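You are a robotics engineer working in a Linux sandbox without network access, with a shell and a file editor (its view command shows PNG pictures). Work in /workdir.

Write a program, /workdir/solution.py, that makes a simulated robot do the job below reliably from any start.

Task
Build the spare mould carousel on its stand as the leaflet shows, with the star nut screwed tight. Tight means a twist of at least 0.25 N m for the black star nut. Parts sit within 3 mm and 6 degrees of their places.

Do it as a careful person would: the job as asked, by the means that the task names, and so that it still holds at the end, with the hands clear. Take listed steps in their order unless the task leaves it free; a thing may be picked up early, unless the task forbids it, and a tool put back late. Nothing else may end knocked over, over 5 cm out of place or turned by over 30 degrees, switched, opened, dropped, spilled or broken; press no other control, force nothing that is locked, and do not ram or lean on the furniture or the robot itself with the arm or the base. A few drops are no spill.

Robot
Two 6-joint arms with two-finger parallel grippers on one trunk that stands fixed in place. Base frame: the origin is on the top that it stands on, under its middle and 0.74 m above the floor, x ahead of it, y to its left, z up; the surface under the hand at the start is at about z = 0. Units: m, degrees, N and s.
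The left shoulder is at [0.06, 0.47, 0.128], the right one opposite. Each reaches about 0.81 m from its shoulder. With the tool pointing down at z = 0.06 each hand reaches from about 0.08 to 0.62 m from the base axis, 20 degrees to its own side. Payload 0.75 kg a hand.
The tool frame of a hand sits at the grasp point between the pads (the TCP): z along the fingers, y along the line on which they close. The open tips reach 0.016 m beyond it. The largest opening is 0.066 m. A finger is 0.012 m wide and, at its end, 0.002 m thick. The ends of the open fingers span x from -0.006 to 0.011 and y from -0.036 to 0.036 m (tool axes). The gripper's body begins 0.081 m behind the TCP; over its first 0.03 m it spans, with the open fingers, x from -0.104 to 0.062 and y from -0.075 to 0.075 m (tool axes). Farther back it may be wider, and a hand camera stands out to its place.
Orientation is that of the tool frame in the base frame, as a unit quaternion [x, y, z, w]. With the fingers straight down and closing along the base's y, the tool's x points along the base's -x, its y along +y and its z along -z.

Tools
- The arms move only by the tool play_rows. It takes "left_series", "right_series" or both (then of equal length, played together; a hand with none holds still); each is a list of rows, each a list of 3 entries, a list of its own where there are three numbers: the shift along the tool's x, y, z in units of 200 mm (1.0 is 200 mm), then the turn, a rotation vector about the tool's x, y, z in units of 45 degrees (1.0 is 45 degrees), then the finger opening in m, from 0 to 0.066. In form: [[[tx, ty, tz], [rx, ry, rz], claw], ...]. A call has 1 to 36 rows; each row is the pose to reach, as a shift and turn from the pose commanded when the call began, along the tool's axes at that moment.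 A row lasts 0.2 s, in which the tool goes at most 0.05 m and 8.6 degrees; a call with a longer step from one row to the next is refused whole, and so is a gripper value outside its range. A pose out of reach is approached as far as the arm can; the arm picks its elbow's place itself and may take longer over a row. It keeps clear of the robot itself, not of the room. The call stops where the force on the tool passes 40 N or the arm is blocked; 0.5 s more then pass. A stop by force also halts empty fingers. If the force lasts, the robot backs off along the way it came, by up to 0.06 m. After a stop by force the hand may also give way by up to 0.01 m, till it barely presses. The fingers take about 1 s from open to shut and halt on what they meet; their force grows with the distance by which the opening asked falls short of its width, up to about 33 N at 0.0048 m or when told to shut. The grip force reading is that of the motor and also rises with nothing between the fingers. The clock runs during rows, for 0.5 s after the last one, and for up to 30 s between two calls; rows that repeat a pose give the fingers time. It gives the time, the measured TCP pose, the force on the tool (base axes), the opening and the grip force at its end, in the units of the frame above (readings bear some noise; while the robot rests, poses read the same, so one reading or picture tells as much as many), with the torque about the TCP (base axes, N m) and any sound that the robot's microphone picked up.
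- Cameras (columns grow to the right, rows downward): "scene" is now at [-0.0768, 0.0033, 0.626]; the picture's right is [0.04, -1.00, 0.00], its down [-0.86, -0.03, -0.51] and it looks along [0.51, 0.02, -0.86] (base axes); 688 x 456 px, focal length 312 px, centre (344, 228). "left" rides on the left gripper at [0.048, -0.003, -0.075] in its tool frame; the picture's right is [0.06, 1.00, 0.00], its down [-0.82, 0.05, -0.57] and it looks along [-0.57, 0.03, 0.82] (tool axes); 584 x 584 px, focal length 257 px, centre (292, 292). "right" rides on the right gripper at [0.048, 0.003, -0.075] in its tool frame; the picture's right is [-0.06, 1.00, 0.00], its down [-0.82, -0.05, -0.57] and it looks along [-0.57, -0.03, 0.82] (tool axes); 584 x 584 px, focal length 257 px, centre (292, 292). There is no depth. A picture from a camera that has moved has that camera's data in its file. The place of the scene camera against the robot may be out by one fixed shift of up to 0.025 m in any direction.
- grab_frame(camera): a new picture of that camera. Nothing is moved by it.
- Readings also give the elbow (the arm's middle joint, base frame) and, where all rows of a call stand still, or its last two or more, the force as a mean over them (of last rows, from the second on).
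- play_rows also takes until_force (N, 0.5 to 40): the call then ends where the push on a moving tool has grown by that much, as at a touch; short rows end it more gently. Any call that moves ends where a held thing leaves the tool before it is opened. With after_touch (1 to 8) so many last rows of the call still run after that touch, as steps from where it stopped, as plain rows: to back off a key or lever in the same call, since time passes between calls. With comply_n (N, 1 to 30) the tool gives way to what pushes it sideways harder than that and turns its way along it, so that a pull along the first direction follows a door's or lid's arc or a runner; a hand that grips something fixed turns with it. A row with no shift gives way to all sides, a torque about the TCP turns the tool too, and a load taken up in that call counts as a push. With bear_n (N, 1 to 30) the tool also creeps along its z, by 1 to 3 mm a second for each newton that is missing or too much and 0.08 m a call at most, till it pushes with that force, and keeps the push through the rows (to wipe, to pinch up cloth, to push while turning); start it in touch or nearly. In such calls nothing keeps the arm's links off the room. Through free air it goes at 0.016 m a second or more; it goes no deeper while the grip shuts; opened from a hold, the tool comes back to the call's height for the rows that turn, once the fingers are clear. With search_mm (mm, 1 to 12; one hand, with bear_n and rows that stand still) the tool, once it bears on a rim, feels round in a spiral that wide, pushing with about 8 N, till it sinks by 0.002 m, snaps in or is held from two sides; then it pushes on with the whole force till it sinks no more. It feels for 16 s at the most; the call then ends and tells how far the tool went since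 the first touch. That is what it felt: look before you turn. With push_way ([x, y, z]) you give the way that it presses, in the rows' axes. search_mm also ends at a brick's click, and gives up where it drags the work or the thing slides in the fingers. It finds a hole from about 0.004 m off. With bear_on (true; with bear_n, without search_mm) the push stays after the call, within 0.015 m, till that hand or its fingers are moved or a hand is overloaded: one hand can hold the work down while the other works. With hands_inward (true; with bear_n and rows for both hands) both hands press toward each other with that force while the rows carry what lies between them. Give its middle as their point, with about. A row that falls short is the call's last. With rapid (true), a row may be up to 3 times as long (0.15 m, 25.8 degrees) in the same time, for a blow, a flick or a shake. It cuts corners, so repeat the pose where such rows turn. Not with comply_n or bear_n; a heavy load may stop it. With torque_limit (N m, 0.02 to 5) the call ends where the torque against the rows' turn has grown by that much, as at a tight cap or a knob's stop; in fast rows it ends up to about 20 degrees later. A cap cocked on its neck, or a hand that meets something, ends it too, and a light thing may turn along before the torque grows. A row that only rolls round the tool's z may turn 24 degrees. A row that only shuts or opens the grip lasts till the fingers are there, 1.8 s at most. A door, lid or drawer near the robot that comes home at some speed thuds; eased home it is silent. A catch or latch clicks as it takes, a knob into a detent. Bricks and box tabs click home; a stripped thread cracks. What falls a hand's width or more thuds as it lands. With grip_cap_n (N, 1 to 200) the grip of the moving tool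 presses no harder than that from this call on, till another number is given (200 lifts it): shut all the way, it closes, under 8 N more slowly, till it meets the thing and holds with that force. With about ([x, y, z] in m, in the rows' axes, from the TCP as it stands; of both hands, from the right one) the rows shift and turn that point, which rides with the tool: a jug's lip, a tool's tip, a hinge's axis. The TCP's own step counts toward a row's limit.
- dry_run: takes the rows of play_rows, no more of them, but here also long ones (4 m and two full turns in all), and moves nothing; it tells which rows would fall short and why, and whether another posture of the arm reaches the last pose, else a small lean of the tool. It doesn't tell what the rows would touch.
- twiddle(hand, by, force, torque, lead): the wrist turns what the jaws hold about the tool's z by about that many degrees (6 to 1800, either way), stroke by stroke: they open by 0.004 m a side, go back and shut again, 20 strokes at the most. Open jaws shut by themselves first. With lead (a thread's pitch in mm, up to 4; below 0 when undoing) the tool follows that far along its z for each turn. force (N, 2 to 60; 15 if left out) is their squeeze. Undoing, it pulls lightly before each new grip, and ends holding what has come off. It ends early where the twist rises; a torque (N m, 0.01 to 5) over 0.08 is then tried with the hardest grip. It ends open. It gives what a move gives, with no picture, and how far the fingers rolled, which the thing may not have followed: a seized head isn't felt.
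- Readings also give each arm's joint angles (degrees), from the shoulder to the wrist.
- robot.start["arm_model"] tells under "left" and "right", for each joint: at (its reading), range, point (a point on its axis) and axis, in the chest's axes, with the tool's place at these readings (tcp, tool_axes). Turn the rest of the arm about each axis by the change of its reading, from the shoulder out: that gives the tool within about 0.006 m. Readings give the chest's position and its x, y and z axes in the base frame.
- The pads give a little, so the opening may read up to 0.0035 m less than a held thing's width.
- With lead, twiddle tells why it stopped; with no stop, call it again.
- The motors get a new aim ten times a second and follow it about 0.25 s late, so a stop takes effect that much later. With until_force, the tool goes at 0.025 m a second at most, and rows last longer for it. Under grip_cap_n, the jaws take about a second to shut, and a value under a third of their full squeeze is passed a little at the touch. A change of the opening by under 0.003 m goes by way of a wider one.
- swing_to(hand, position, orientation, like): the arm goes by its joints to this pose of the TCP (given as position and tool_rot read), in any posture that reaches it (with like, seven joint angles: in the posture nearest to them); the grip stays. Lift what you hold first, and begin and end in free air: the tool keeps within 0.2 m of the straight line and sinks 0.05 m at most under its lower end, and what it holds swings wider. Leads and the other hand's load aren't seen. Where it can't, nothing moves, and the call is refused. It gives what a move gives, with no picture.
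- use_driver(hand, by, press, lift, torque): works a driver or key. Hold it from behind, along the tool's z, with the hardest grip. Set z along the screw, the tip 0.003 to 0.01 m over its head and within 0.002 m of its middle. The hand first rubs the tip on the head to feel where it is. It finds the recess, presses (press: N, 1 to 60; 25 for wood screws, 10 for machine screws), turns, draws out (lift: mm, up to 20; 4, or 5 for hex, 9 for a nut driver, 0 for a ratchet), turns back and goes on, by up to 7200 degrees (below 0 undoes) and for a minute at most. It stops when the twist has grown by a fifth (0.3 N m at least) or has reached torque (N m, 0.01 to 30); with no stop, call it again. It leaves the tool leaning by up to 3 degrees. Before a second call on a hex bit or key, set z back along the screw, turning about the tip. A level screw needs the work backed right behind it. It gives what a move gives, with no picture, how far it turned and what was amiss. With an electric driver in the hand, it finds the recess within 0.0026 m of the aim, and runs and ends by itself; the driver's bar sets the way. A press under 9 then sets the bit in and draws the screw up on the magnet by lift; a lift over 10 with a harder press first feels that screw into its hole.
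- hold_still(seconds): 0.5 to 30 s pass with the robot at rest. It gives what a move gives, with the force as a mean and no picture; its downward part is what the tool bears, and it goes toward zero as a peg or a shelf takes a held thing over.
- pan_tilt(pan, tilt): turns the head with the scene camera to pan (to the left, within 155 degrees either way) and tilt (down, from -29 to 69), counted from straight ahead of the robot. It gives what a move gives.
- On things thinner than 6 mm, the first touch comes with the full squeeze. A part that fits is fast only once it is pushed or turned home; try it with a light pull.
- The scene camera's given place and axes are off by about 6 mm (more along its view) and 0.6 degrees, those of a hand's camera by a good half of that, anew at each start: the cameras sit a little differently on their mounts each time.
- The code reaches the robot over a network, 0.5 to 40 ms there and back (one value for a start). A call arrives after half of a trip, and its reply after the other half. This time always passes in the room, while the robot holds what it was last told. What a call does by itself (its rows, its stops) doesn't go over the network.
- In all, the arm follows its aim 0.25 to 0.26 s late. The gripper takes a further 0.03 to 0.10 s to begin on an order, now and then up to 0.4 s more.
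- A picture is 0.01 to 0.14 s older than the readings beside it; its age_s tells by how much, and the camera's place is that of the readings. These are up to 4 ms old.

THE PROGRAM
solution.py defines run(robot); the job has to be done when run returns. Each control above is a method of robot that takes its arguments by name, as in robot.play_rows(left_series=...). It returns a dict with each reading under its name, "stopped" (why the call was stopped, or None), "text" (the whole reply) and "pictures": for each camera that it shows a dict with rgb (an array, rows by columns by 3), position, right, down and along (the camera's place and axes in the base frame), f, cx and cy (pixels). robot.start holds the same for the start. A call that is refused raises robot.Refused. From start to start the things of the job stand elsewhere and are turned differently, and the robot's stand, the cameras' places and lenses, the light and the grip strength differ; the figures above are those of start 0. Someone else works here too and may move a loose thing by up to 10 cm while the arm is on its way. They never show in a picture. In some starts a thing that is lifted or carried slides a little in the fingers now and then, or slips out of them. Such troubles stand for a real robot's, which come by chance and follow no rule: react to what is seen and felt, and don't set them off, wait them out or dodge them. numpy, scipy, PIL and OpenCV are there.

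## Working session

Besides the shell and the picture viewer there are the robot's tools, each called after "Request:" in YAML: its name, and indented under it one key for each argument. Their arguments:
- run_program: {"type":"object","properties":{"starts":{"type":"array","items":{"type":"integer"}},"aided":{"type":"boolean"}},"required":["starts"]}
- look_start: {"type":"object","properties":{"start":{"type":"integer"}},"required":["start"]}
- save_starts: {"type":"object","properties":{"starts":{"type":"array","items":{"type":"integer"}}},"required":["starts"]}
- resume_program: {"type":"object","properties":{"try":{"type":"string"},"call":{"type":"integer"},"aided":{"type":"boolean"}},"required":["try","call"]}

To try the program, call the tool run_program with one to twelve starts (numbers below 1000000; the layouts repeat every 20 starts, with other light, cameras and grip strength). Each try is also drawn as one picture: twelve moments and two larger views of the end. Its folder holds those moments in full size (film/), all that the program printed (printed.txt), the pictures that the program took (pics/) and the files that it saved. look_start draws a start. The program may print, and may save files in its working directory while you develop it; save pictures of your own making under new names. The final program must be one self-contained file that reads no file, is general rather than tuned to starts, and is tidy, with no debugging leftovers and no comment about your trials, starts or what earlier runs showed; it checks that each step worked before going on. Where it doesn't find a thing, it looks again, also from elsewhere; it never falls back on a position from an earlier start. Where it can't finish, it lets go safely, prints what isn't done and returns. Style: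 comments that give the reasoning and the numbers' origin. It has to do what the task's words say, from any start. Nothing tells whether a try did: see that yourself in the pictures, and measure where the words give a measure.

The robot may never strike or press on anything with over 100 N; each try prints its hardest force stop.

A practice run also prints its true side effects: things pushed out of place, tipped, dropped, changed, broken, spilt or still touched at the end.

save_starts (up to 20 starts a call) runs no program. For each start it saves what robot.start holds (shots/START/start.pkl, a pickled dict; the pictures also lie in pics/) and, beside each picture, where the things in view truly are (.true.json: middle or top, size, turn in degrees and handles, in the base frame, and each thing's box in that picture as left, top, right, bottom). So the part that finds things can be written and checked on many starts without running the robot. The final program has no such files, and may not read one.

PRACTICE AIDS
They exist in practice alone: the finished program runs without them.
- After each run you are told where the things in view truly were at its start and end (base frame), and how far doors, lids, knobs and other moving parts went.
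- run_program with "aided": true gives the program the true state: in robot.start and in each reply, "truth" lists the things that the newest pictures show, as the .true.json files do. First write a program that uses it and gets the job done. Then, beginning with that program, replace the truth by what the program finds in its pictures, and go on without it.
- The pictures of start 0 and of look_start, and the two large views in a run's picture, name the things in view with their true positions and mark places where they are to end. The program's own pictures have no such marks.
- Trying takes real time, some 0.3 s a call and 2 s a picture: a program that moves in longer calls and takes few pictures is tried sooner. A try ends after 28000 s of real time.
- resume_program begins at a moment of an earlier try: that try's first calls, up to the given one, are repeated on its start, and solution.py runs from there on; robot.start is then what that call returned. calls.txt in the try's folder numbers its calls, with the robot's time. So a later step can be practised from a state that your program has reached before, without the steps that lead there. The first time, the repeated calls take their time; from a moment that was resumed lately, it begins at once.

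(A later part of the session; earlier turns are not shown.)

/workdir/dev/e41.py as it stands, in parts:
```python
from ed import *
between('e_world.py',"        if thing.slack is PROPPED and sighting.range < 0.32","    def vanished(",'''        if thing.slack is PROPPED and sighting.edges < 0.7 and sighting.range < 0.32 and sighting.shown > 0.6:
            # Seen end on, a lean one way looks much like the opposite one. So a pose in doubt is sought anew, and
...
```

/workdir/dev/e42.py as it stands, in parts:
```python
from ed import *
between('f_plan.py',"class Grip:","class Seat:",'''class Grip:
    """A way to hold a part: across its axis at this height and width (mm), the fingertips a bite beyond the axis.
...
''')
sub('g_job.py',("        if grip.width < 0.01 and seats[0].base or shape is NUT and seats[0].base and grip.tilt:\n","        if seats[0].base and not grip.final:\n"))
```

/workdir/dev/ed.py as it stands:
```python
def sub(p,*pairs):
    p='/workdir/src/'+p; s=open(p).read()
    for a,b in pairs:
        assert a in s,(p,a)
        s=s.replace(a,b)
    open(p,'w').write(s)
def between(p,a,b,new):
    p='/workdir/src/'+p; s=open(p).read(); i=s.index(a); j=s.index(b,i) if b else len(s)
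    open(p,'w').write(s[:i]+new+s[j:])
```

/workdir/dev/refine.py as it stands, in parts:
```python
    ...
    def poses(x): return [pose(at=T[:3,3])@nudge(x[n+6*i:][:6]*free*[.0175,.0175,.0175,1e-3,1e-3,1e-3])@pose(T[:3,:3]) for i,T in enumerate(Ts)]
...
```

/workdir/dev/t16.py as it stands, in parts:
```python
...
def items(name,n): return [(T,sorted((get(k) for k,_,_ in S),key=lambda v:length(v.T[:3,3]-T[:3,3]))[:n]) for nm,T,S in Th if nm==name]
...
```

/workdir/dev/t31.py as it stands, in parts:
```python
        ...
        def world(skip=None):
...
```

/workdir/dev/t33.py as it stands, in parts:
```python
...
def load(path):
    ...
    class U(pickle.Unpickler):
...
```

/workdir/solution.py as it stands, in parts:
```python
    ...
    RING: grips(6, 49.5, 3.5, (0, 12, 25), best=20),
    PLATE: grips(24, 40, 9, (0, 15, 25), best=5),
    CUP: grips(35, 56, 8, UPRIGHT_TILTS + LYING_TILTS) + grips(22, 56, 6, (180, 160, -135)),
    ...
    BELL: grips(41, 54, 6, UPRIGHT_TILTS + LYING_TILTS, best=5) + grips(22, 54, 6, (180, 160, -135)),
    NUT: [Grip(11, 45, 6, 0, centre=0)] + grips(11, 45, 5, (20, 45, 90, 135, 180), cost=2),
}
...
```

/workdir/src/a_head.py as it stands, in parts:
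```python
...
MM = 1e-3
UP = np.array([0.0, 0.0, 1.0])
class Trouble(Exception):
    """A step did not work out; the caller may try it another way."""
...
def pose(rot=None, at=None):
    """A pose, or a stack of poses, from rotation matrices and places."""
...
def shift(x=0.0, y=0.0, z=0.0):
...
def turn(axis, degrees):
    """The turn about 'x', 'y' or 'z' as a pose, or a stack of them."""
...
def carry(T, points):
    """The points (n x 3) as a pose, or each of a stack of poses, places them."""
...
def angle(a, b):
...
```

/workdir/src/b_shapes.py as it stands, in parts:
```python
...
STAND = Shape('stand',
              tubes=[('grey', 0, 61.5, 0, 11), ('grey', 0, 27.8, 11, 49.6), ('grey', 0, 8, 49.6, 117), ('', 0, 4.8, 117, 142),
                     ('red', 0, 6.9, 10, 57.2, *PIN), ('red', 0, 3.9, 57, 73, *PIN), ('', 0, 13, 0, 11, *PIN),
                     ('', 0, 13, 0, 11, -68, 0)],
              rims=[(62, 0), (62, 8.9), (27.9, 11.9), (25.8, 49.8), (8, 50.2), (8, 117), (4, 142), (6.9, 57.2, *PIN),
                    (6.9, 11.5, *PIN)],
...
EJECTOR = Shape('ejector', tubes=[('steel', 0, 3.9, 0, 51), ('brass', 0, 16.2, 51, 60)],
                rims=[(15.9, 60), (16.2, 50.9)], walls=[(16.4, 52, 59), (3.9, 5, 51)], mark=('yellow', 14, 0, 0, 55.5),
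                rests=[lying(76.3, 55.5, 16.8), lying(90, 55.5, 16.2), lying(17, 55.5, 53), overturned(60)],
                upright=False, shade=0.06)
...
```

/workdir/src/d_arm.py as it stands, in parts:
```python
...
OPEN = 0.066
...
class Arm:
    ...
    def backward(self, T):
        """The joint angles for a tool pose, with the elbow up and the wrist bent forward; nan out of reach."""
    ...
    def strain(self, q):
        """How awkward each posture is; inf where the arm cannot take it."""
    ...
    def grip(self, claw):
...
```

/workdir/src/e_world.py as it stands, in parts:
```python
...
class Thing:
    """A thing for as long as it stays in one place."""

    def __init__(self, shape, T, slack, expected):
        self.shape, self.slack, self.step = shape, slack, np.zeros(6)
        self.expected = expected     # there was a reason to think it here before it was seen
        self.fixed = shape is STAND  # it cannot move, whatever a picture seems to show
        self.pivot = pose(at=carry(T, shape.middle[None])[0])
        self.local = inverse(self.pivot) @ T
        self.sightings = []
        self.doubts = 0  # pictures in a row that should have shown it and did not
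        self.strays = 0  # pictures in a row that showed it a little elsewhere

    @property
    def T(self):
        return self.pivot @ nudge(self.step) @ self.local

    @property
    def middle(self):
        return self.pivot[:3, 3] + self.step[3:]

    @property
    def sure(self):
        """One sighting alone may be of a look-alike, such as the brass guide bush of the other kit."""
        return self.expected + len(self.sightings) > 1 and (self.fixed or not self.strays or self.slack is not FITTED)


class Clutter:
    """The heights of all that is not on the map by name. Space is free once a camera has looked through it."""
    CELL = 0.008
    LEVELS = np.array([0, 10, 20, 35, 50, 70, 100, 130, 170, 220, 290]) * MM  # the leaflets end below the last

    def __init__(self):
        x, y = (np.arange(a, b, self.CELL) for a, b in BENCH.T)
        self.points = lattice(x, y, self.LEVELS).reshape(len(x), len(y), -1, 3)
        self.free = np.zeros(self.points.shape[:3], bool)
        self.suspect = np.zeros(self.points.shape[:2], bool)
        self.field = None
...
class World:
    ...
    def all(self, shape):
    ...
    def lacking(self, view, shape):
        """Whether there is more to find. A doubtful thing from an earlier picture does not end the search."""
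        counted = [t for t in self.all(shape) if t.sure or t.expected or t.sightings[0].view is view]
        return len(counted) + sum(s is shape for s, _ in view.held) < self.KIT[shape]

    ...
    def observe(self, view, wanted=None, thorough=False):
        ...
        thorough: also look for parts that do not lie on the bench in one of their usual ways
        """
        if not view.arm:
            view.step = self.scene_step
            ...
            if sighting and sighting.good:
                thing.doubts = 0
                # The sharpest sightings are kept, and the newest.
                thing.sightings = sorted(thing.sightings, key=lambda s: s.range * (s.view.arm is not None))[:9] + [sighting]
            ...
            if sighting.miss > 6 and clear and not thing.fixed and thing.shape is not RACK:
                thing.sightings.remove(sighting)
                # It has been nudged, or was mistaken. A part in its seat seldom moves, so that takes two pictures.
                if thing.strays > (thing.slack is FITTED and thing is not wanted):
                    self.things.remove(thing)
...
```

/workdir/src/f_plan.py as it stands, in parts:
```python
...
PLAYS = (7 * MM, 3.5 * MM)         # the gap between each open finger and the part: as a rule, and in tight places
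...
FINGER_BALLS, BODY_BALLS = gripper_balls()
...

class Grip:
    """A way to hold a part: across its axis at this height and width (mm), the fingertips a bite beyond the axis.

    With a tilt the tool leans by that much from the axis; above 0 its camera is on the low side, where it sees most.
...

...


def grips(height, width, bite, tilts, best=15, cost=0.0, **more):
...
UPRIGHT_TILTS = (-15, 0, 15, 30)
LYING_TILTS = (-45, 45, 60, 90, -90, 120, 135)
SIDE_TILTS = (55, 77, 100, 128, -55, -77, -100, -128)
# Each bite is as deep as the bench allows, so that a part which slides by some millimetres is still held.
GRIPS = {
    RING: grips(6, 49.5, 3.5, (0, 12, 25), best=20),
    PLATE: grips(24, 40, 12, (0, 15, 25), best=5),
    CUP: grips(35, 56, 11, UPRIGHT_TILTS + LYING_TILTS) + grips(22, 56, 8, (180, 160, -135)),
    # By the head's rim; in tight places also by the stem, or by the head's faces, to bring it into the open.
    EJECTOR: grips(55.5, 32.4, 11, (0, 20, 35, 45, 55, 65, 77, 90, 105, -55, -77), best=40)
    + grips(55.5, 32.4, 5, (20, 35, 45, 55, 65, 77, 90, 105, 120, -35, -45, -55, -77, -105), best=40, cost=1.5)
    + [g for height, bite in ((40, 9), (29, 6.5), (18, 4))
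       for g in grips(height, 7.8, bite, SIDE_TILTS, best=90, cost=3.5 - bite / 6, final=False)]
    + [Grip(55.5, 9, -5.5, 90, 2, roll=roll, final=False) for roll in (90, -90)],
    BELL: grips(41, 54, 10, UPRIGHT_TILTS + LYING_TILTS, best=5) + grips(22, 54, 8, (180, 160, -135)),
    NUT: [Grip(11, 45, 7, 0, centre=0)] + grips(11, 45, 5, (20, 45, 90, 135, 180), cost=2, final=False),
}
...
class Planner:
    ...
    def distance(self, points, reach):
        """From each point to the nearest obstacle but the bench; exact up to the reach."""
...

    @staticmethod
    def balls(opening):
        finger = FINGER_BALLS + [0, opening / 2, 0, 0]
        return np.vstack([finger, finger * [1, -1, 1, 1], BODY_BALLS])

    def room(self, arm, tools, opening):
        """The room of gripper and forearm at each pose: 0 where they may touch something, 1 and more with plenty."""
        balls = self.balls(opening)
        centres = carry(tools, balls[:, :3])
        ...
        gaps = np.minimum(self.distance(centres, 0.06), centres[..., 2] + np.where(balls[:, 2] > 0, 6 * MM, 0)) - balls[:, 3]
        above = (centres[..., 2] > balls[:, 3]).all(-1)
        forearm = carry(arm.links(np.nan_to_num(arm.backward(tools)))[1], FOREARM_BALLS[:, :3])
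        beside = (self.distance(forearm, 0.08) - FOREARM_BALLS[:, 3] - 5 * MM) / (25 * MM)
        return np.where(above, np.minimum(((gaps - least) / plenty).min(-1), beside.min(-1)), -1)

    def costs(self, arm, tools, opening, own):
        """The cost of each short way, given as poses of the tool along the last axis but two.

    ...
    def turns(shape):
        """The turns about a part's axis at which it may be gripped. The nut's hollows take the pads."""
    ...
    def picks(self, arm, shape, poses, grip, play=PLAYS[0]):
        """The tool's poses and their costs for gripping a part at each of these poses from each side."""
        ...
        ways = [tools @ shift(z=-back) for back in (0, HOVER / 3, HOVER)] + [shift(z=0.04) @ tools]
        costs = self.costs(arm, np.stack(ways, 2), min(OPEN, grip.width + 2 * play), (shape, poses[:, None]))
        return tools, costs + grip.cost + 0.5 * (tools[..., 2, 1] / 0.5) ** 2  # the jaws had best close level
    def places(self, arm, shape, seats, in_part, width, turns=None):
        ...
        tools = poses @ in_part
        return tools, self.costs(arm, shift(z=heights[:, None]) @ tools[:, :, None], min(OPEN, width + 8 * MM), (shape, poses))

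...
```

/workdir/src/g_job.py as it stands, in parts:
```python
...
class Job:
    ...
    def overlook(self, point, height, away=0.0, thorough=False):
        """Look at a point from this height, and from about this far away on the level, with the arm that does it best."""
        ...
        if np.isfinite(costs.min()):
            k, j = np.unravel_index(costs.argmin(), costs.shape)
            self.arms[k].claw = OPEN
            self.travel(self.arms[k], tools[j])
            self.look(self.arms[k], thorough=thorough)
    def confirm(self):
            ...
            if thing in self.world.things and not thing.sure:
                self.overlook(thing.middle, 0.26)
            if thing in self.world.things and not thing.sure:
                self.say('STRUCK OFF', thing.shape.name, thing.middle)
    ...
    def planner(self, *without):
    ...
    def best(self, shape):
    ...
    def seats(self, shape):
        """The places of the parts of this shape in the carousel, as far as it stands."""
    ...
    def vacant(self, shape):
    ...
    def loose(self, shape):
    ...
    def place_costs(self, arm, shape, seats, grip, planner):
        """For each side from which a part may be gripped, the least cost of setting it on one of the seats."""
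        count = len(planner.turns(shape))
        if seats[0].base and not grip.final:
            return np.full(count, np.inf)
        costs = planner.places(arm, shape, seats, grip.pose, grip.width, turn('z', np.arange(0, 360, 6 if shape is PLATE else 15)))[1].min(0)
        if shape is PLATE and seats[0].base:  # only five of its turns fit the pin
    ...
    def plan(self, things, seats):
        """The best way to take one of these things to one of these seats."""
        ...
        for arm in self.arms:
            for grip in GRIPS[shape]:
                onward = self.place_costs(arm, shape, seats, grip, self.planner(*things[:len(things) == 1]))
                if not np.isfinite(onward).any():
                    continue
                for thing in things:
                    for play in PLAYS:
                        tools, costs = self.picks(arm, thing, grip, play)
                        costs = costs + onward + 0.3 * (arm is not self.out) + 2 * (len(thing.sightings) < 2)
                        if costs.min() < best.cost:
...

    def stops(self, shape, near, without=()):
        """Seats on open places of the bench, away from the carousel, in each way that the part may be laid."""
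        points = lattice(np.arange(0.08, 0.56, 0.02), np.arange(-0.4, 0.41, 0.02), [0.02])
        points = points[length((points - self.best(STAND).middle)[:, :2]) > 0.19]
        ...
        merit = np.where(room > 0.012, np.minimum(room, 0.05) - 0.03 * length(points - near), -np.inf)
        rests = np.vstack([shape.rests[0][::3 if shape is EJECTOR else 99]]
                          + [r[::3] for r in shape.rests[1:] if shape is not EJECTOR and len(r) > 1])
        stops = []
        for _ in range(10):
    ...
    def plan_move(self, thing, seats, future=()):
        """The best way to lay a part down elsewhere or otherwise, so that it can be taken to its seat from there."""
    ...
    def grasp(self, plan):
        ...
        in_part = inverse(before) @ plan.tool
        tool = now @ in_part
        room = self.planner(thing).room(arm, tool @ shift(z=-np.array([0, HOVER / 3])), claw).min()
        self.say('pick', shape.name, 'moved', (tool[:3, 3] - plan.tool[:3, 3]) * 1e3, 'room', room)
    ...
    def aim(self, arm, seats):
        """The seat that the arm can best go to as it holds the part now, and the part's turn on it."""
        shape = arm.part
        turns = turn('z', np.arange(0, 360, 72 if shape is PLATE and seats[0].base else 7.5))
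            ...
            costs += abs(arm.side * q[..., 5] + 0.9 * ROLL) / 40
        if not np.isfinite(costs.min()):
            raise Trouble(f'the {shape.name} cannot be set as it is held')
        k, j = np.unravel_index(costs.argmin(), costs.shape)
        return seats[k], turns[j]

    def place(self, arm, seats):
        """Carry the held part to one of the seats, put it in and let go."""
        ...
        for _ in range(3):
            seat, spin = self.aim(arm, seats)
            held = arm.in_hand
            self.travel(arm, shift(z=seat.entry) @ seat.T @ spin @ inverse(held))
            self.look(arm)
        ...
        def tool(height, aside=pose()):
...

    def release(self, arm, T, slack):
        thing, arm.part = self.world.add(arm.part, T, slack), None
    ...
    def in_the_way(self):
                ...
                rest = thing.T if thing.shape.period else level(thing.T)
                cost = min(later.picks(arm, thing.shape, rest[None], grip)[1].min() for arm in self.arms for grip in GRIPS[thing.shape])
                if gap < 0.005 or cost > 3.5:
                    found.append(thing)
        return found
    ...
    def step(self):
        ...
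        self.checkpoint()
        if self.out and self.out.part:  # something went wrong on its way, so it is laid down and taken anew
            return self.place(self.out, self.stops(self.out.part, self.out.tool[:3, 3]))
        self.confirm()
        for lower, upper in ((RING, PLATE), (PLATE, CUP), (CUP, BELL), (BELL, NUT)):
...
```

View /workdir/view/a.png

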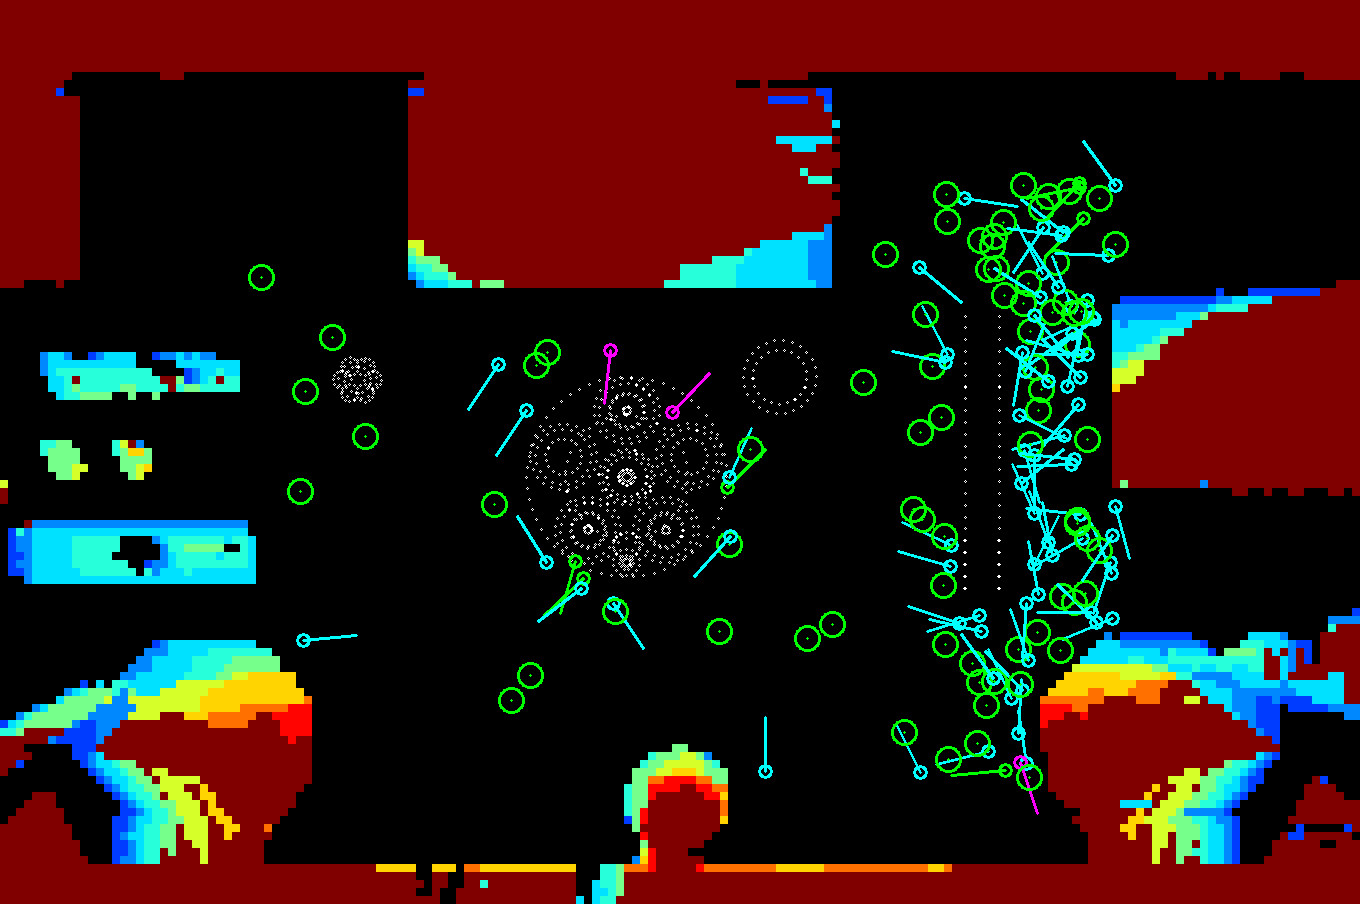

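```bash
cd /workdir/dev; cat > e43.py <<'E'
from ed import *
sub('f_plan.py',("PLATE: grips(24, 40, 12,","PLATE: grips(24, 40, 9,"),("CUP: grips(35, 56, 11, UPRIGHT_TILTS + LYING_TILTS) + grips(22, 56, 8,","CUP: grips(35, 56, 9, UPRIGHT_TILTS + LYING_TILTS) + grips(22, 56, 8,"),
("BELL: grips(41, 54, 10,","BELL: grips(41, 54, 9,"),("Grip(11, 45, 7, 0,","Grip(11, 45, 6, 0,"),
("# Each bite is as deep as the bench allows, so that a part which slides by some millimetres is still held.","# Where the bench allows, the bites are deep enough to still hold a part that has slid by 7 mm."))
between('f_plan.py',"    def costs(","    @staticmethod\n    def turns",'''    def costs(self, arm, tools, opening):
        """The cost of each short way, given as poses of the tool along the last axis but two."""
        out = np.full(tools.shape[:-3], np.inf)
        chosen = tools[..., 0, 2, 2] < -0.35  # the fingers point at least 20 degrees down
        q = arm.backward(tools[chosen])
        steady = abs(np.diff(q, axis=-2)).max((-1, -2)) < 40
        out[chosen] = np.where(steady, arm.strain(q).max(-1), np.inf)
        chosen = np.isfinite(out)
        if chosen.any():
            room = np.minimum(self.room(arm, tools[chosen], opening).min(-1), 1)
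            out[chosen] += np.where(room > 0, 4 * (1 - room) ** 2, np.inf)
        return out

''')
sub('f_plan.py',(", (shape, poses[:, None]))",")"),(", (shape, poses))",")"),
("""    @staticmethod
    def balls(opening):
        finger = FINGER_BALLS + [0, opening / 2, 0, 0]
        return np.vstack([finger, finger * [1, -1, 1, 1], BODY_BALLS])

""",""),("self.balls(opening)","gripper(opening)"),
("""

class Grip:""",'''

def gripper(opening):
    finger = FINGER_BALLS + [0, opening / 2, 0, 0]
    return np.vstack([finger, finger * [1, -1, 1, 1], BODY_BALLS])


def lowest(tools, opening):
    """The height of the gripper's lowest point."""
    balls = gripper(opening)
    return (carry(tools, balls[:, :3])[..., 2] - balls[:, 3]).min(-1)


class Grip:'''),
("        above = (centres[..., 2] > balls[:, 3]).all(-1)\n",""),
("np.where(above, ","np.where(lowest(tools, opening) > 0, "))
sub('g_job.py',
("""        tool = now @ in_part
""","""        tool = shift(z=max(0, MM - lowest(now @ in_part, claw))) @ now @ in_part  # the fingertips stay off the bench
"""),
("""            for grip in GRIPS[shape]:
                onward = self.place_costs(arm, shape, seats, grip, self.planner(*things[:len(things) == 1]))
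                if not np.isfinite(onward).any():
                    continue
""","""            for grip in GRIPS[shape]:
                if not grip.final or grip.cost > best.cost:
                    continue
                onward = self.place_costs(arm, shape, seats, grip, self.planner(*things[:len(things) == 1]))
                if grip.cost + onward.min() >= best.cost:
                    continue
"""),
("""        if seats[0].base and not grip.final:
            return np.full(count, np.inf)
""",""),
("""            for grip in GRIPS[shape]:
                final = self.place_costs(arm, shape, seats, grip, later).min()
""","""            for grip in [g for g in GRIPS[shape] if g.final and (g.cost < 1 or shape is not EJECTOR)]:
                final = self.place_costs(arm, shape, seats, grip, later).min()
"""),
("""    def stops(self, shape, near, without=()):
        \"\"\"Seats on open places of the bench, away from the carousel, in each way that the part may be laid.\"\"\"
""","""    def stops(self, shape, near, without=(), rests=None):
        \"\"\"Seats on open places of the bench, away from the carousel, in each way that the part may be laid.\"\"\"
"""),
("""        rests = np.vstack([shape.rests[0][::3 if shape is EJECTOR else 99]]
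                          + [r[::3] for r in shape.rests[1:] if shape is not EJECTOR and len(r) > 1])
""","""        if rests is None and shape is EJECTOR:
            rests = shape.rests[0][::3]
        elif rests is None:
            rests = np.vstack([pose()[None]] + [r[::3] for r in shape.rests[1:] if len(r) > 1])
"""),
("""        \"\"\"The seat that the arm can best go to as it holds the part now, and the part's turn on it.\"\"\"
""","""        \"\"\"The seat that the arm can best go to as it holds the part now, and the part's turn on it; or None.\"\"\"
"""),
("""        if not np.isfinite(costs.min()):
            raise Trouble(f'the {shape.name} cannot be set as it is held')
        k, j = np.unravel_index(costs.argmin(), costs.shape)
        return seats[k], turns[j]
""","""        k, j = np.unravel_index(costs.argmin(), costs.shape)
        return (seats[k], turns[j]) if np.isfinite(costs.min()) else None
"""),
("""            seat, spin = self.aim(arm, seats)
            held = arm.in_hand
""","""            aim, held = self.aim(arm, seats), arm.in_hand
            if not aim:
                raise Trouble(f'the {shape.name} cannot be set as it is held')
            seat, spin = aim
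"""),
("""    def release(self,""",'''    def lay_down(self, arm):
        """After a mishap on its way the part is laid on the bench: in a usual way, or else just as it hangs."""
        T = arm.tool @ arm.in_hand
        stops = self.stops(arm.part, T[:3, 3])
        if not self.aim(arm, stops):
            height = min(carry(T, arm.part.hull)[:, 2].min(), lowest(arm.tool, OPEN) - 5 * MM)
            stops = self.stops(arm.part, T[:3, 3], rests=turn('z', np.arange(0, 360, 30)) @ shift(z=-height) @ T)
        self.place(arm, stops)

    def release(self,'''),
("""        if self.out and self.out.part:  # something went wrong on its way, so it is laid down and taken anew
            return self.place(self.out, self.stops(self.out.part, self.out.tool[:3, 3]))
""","""        if self.out and self.out.part:
            return self.lay_down(self.out)
"""),
("""                cost = min(later.picks(arm, thing.shape, rest[None], grip)[1].min() for arm in self.arms for grip in GRIPS[thing.shape])
""","""                cost = min(later.picks(arm, thing.shape, rest[None], grip)[1].min()
                           for arm in self.arms for grip in GRIPS[thing.shape] if grip.final and grip.cost < 3.5)
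"""))
E
python3 e43.py; cat > t43.py <<'E'
from t33 import *
import time
np.set_printoptions(precision=3)
for sh,gs in GRIPS.items():
    for g in gs:
        for play in PLAYS:
            b=gripper(min(OPEN,g.width+2*play)); d=min((sh.distance(carry(g.pose@shift(z=-z),b[:,:3]))-b[:,3]).min() for z in np.linspace(0,.045,10))
            if d<2e-3: print(sh.name,g.tilt,round(g.cost,1),g.width,play,round(d*1e3,1))
for p in ['017_start61/s253.pkl','017_start66/s430.pkl','017_start68/s389.pkl','017_start66/s287.pkl','017_start68/s272.pkl','017_start61/s183.pkl']:
    job=load(p); seats=job.vacant(EJECTOR); t0=time.time(); job.failed=[]
    q=job.plan(job.loose(EJECTOR),seats); print(p,'direct',q.cost,q.grip and q.grip.tilt,round(time.time()-t0,1))
    for t in job.loose(EJECTOR):
        t0=time.time(); q=job.plan_move(t,seats); print('   ',t.middle,t.T[:3,2],'cost %.1f'%q.cost,q.thing and (q.arm.name,q.grip.width,q.grip.tilt,round(q.grip.cost,1),q.play,q.tool[:3,2],q.seats[0].T[:3,3]),round(time.time()-t0,1))
job=load('017_start61/s261.pkl'); print(job.aim(job.out,job.stops(EJECTOR,job.out.tool[:3,3])))
E
python3 t43.py; python3 - <<'E'
import pickle,glob,numpy as np
for f in sorted(glob.glob('/workdir/runs/017_start68/v*.pkl')):
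    d=pickle.load(open(f,'rb'))
    for s,T,k in d['things']:
        if s=='ejector' and T[1,3]>.4 and k: print(f[-8:],d['name'],T[:3,3].round(3),T[:3,2].round(2),d['T'][:3,3].round(2))
E
```

```text
cup mould 180 4.0 0.056 0.007 0.1
cup mould 180 4.0 0.056 0.0035 -1.4
cup mould 160 4.0 0.056 0.007 0.1
cup mould 160 4.0 0.056 0.0035 -1.4
cup mould -135 4.0 0.056 0.007 0.5
cup mould -135 4.0 0.056 0.0035 -0.8
ejector 55 2.6 0.0078 0.007 -3.2
ejector 55 2.6 0.0078 0.0035 -5.1
ejector 77 2.1 0.0078 0.007 -1.5
ejector 77 2.1 0.0078 0.0035 -2.7
ejector 100 2.0 0.0078 0.0035 1.1
ejector 128 2.7 0.0078 0.007 1.6
ejector 128 2.7 0.0078 0.0035 1.6
ejector -55 6.0 0.0078 0.007 -2.5
ejector -55 6.0 0.0078 0.0035 -4.4
ejector -77 6.0 0.0078 0.007 0.3
ejector -77 6.0 0.0078 0.0035 -0.7
ejector -128 6.0 0.0078 0.007 1.0
ejector -128 6.0 0.0078 0.0035 1.0
ejector 55 3.0 0.0078 0.007 0.9
ejector 55 3.0 0.0078 0.0035 -1.5
ejector -55 6.4 0.0078 0.0035 1.5
ejector 90 2 0.009000000000000001 0.007 1.4
ejector 90 2 0.009000000000000001 0.0035 1.4
ejector 90 2 0.009000000000000001 0.007 1.4
ejector 90 2 0.009000000000000001 0.0035 1.4
clamp bell 180 4.0 0.054 0.007 -2.8
clamp bell 180 4.0 0.054 0.0035 -4.9
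clamp bell 160 4.0 0.054 0.007 -3.1
clamp bell 160 4.0 0.054 0.0035 -5.0
clamp bell -135 4.0 0.054 0.007 -1.5
clamp bell -135 4.0 0.054 0.0035 -3.8
017_start61/s253.pkl direct inf None 1.0
    [ 0.299 -0.368  0.011] [ 0.127 -0.964  0.232] cost 5.9 ('right', 0.009000000000000001, 90, 2, 0.007, array([ 0.286, -0.188, -0.94 ]), array([ 0.271, -0.2  ,  0.004])) 2.8
    [ 0.43  -0.111  0.03 ] [ 0.001  0.001 -1.   ] cost 9.2 ('right', 0.0078, 128, 3.5, 0.007, array([ 0.748,  0.252, -0.615]), array([ 0.339, -0.179,  0.004])) 2.0
017_start66/s430.pkl direct inf None 0.7
    [ 0.382 -0.355  0.012] [-0.557  0.793  0.247] cost 7.9 ('right', 0.0078, 77, 2.5, 0.007, array([-0.013,  0.018, -1.   ]), array([ 0.299, -0.201,  0.004])) 2.4
017_start68/s389.pkl direct inf None 0.9
    [ 0.399 -0.346  0.01 ] [-0.859 -0.447  0.25 ] cost 7.6 ('right', 0.009000000000000001, 90, 2, 0.007, array([-0.222, -0.115, -0.968]), array([ 0.311, -0.2  ,  0.004])) 2.2
    [ 0.475 -0.268  0.026] [ 0.037  0.028 -0.999] cost 9.4 ('right', 0.0078, 128, 3.5, 0.007, array([ 0.597, -0.523, -0.609]), array([ 0.319, -0.179,  0.004])) 1.8
v012.pkl left [0.318 0.518 0.002] [ 0.45 -0.86  0.25] [0.27 0.33 0.3 ]
v025.pkl right [0.316 0.52  0.002] [ 0.45 -0.86  0.23] [ 0.17 -0.21  0.29]
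v213.pkl right [0.316 0.518 0.002] [ 0.46 -0.85  0.24] [ 0.39 -0.03  0.17]
v221.pkl right [0.317 0.519 0.002] [ 0.44 -0.87  0.24] [ 0.39 -0.03  0.2 ]
v263.pkl left [0.324 0.459 0.066] [ 0.33  0.22 -0.92] [0.3  0.47 0.15]Traceback (most recent call last):
  File "/workdir/dev/t43.py", line 10, in <module>
    job=load(p); seats=job.vacant(EJECTOR); t0=time.time(); job.failed=[]
  File "/workdir/dev/t33.py", line 10, in load
    return U(gzip.open('/workdir/runs/'+path,'rb')).load()
             ~~~~~~~~~^^^^^^^^^^^^^^^^^^^^^^^^^^^^
    binary_file = GzipFile(filename, gz_mode, compresslevel)
    fileobj = self.myfileobj = builtins.open(filename, mode or 'rb')
                               ~~~~~~~~~~~~~^^^^^^^^^^^^^^^^^^^^^^^^
FileNotFoundError: [Errno 2] No such file or directory: '/workdir/runs/017_start66/s287.pkl'
```

```bash
cd /workdir/dev; cat > e44.py <<'E'
from ed import *
sub('f_plan.py',("SIDE_TILTS = (55, 77, 100, 128, -55, -77, -100, -128)","SIDE_TILTS = (77, 100, 128, -77, -100, -128)"),
("((40, 9), (29, 6.5), (18, 4))","((36, 8), (27, 6), (18, 4))"),
("grips(22, 56, 8, (180, 160, -135))","grips(4, 36, 2, (180, 150, 135, -150), final=False)"),
("grips(22, 54, 8, (180, 160, -135))","grips(32, 54, 4, (120, 135), final=False)"))
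between('e_world.py',"""
    @property
    def sure(self):""","""

class Clutter""","")
sub('e_world.py',("""        self.fixed = shape is STAND  # it cannot move, whatever a picture seems to show
""","""        self.sure = False            # a near picture has borne that out, or a first sighting, which may be of a look-alike
        self.fixed = shape is STAND  # it cannot move, whatever a picture seems to show
"""),
("""                thing.doubts = 0
""","""                thing.doubts, thing.sure = 0, thing.sure or sighting.range < 0.42
"""),
("""                thing.sightings.remove(sighting)
""","""                thing.sightings.remove(sighting)
                thing.sure = False
"""),
("t.sure or t.expected or t.sightings[0].view is view","t.sure or t.expected or t.sightings and t.sightings[0].view is view"))
sub('g_job.py',("""                self.overlook(thing.middle, 0.26)
""","""                steep = any(angle(s.view.T[:3, 3] - thing.middle, UP) < 12 for s in thing.sightings)
                self.overlook(thing.middle, 0.26, 0.08 * steep)  # a look-alike gives itself away from another side
"""),
("+ 2 * (len(thing.sightings) < 2)","+ 2 * (not thing.sure)"))
s=open('t33.py').read()
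s=s.replace("    return U(gzip.open('/workdir/runs/'+path,'rb')).load()","    job=U(gzip.open('/workdir/runs/'+path,'rb')).load()\n    for t in job.world.things: t.__dict__.setdefault('sure',True)\n    return job")
open('t33.py','w').write(s)
E
python3 e44.py; ls ../runs/017_start66/s2* ../runs/017_start68/s2*; sed -i "s#,'017_start66/s287.pkl','017_start68/s272.pkl'##" t43.py; python3 t43.py; sed -n '/^class Thing/,/^class Clutter/p;/def observe/,$p' ../src/e_world.py
```

```text
../runs/017_start66/s215.pkl
../runs/017_start66/s230.pkl
../runs/017_start66/s251.pkl
../runs/017_start66/s267.pkl
../runs/017_start66/s283.pkl
../runs/017_start66/s299.pkl
../runs/017_start68/s201.pkl
../runs/017_start68/s221.pkl
../runs/017_start68/s244.pkl
../runs/017_start68/s258.pkl
../runs/017_start68/s263.pkl
../runs/017_start68/s272.pkl
../runs/017_start68/s281.pkl
../runs/017_start68/s292.pkl
cup mould 180 4.0 0.036000000000000004 0.007 1.1
cup mould 180 4.0 0.036000000000000004 0.0035 1.1
cup mould 150 4.0 0.036000000000000004 0.007 -0.8
cup mould 150 4.0 0.036000000000000004 0.0035 -0.8
cup mould 135 4.0 0.036000000000000004 0.007 -1.5
cup mould 135 4.0 0.036000000000000004 0.0035 -1.5
cup mould -150 4.0 0.036000000000000004 0.007 -1.2
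cup mould -150 4.0 0.036000000000000004 0.0035 -1.2
ejector 77 2.3 0.0078 0.007 1.7
ejector 77 2.3 0.0078 0.0035 0.7
ejector 90 2 0.009000000000000001 0.007 1.4
ejector 90 2 0.009000000000000001 0.0035 1.4
ejector 90 2 0.009000000000000001 0.007 1.4
ejector 90 2 0.009000000000000001 0.0035 1.4
clamp bell 135 4.0 0.054 0.007 1.5
clamp bell 135 4.0 0.054 0.0035 -0.5
017_start61/s253.pkl direct inf None 2.0
    [ 0.299 -0.368  0.011] [ 0.127 -0.964  0.232] cost 5.9 ('right', 0.009000000000000001, 90, 2, 0.007, array([ 0.286, -0.188, -0.94 ]), array([ 0.271, -0.2  ,  0.004])) 3.5
    [ 0.43  -0.111  0.03 ] [ 0.001  0.001 -1.   ] cost 9.2 ('right', 0.0078, 128, 3.5, 0.007, array([ 0.748,  0.252, -0.615]), array([ 0.339, -0.179,  0.004])) 2.2
017_start66/s430.pkl direct inf None 0.9
    [ 0.382 -0.355  0.012] [-0.557  0.793  0.247] cost 8.3 ('right', 0.0078, 77, 2.6, 0.007, array([-0.013,  0.018, -1.   ]), array([ 0.299, -0.201,  0.004])) 2.6
017_start68/s389.pkl direct inf None 1.5
    [ 0.399 -0.346  0.01 ] [-0.859 -0.447  0.25 ] cost 7.6 ('right', 0.009000000000000001, 90, 2, 0.007, array([-0.222, -0.115, -0.968]), array([ 0.311, -0.2  ,  0.004])) 2.8
    [ 0.475 -0.268  0.026] [ 0.037  0.028 -0.999] cost 9.4 ('right', 0.0078, 128, 3.5, 0.007, array([ 0.597, -0.523, -0.609]), array([ 0.319, -0.179,  0.004])) 2.1
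017_start61/s183.pkl direct 2.3960769422601906 35 2.2
    [ 0.169 -0.289  0.011] [-0.348  0.906  0.242] cost 3.5 ('right', 0.0324, 45, 0.0, 0.007, array([ 0.185, -0.481, -0.857]), array([ 0.12 , -0.309,  0.004])) 3.0
    [ 0.256 -0.097  0.011] [-0.22   0.942  0.255] cost 5.8 ('right', 0.009000000000000001, 90, 2, 0.007, array([-0.058,  0.248, -0.967]), array([ 0.269, -0.12 ,  0.004])) 3.8
    [ 0.299 -0.368  0.01 ] [ 0.127 -0.964  0.232] cost 5.8 ('right', 0.009000000000000001, 90, 2, 0.007, array([ 0.286, -0.188, -0.94 ]), array([ 0.251, -0.2  ,  0.004])) 3.2
    [ 0.358 -0.141  0.01 ] [ 0.653 -0.718  0.241] cost 3.7 ('right', 0.0324, 55, 0.1, 0.007, array([-0.242,  0.266, -0.933]), array([ 0.319, -0.201,  0.004])) 3.0
    [ 0.43  -0.111  0.03 ] [-0.007  0.009 -1.   ] cost 9.6 ('right', 0.0078, 128, 3.5, 0.007, array([ 0.711,  0.337, -0.618]), array([ 0.259, -0.179,  0.004])) 2.6
(<lib.Seat object at 0x7f36760a9940>, array([[ 0.793,  0.609,  0.   ,  0.   ],
       [-0.609,  0.793,  0.   ,  0.   ],
       [ 0.   ,  0.   ,  1.   ,  0.   ],
       [ 0.   ,  0.   ,  0.   ,  1.   ]]))
class Thing:
    """A thing for as long as it stays in one place."""

    def __init__(self, shape, T, slack, expected):
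        self.shape, self.slack, self.step = shape, slack, np.zeros(6)
        self.expected = expected     # there was a reason to think it here before it was seen
        self.sure = False            # a near picture has borne that out, or a first sighting, which may be of a look-alike
        self.fixed = shape is STAND  # it cannot move, whatever a picture seems to show
        self.pivot = pose(at=carry(T, shape.middle[None])[0])
        self.local = inverse(self.pivot) @ T
        self.sightings = []
        self.doubts = 0  # pictures in a row that should have shown it and did not
        self.strays = 0  # pictures in a row that showed it a little elsewhere

    @property
    def T(self):
        return self.pivot @ nudge(self.step) @ self.local

    @property
    def middle(self):
        return self.pivot[:3, 3] + self.step[3:]


class Clutter:
    def observe(self, view, wanted=None, thorough=False):
        """Bring the map and the calibration up to date with a picture. Returns the things' sightings in it.

        wanted: a thing that has to show in this picture, if it is still there
        thorough: also look for parts that do not lie on the bench in one of their usual ways
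        """
        if not view.arm:
            view.step = self.scene_step
            view.place()
        for thing in list(self.things):
            sighting = self.track(view, thing)
            if sighting and sighting.good:
                thing.doubts, thing.sure = 0, thing.sure or sighting.range < 0.42
                # The sharpest sightings are kept, and the newest.
                thing.sightings = sorted(thing.sightings, key=lambda s: s.range * (s.view.arm is not None))[:9] + [sighting]
            elif thing is wanted:
                self.things.remove(thing)
            elif sighting and not thing.fixed:
                thing.doubts += sighting.shown > 0.6 and sighting.range < 0.4
                if self.vanished(view, thing) or thing.doubts > np.clip(len(thing.sightings) - 1, 0, 2):
                    self.things.remove(thing)
        self.adjust()
        count = len(self.history)
        for thing, sighting in self.seen_in(view).items():
            clear = thing is wanted or sighting.edges > 0.7 and sighting.range < 0.32
            thing.strays = thing.strays + clear if sighting.miss > 6 else 0
            if sighting.miss > 6 and clear and not thing.fixed and thing.shape is not RACK:
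                thing.sightings.remove(sighting)
                thing.sure = False
                # It has been nudged, or was mistaken. A part in its seat seldom moves, so that takes two pictures.
                if thing.strays > (thing.slack is FITTED and thing is not wanted):
                    self.things.remove(thing)
                    self.enter(sighting, expected=True)
        for shape in self.KIT:
            if self.lacking(view, shape):
                self.detect(view, shape)
            if thorough and shape in MASS and self.lacking(view, shape):
                self.detect_fallen(view, shape)
        if len(self.history) > count:
            self.adjust()
        return self.seen_in(view)

    def seen_in(self, view):
        return {t: t.sightings[-1] for t in self.things if t.sightings and t.sightings[-1].view is view}
```

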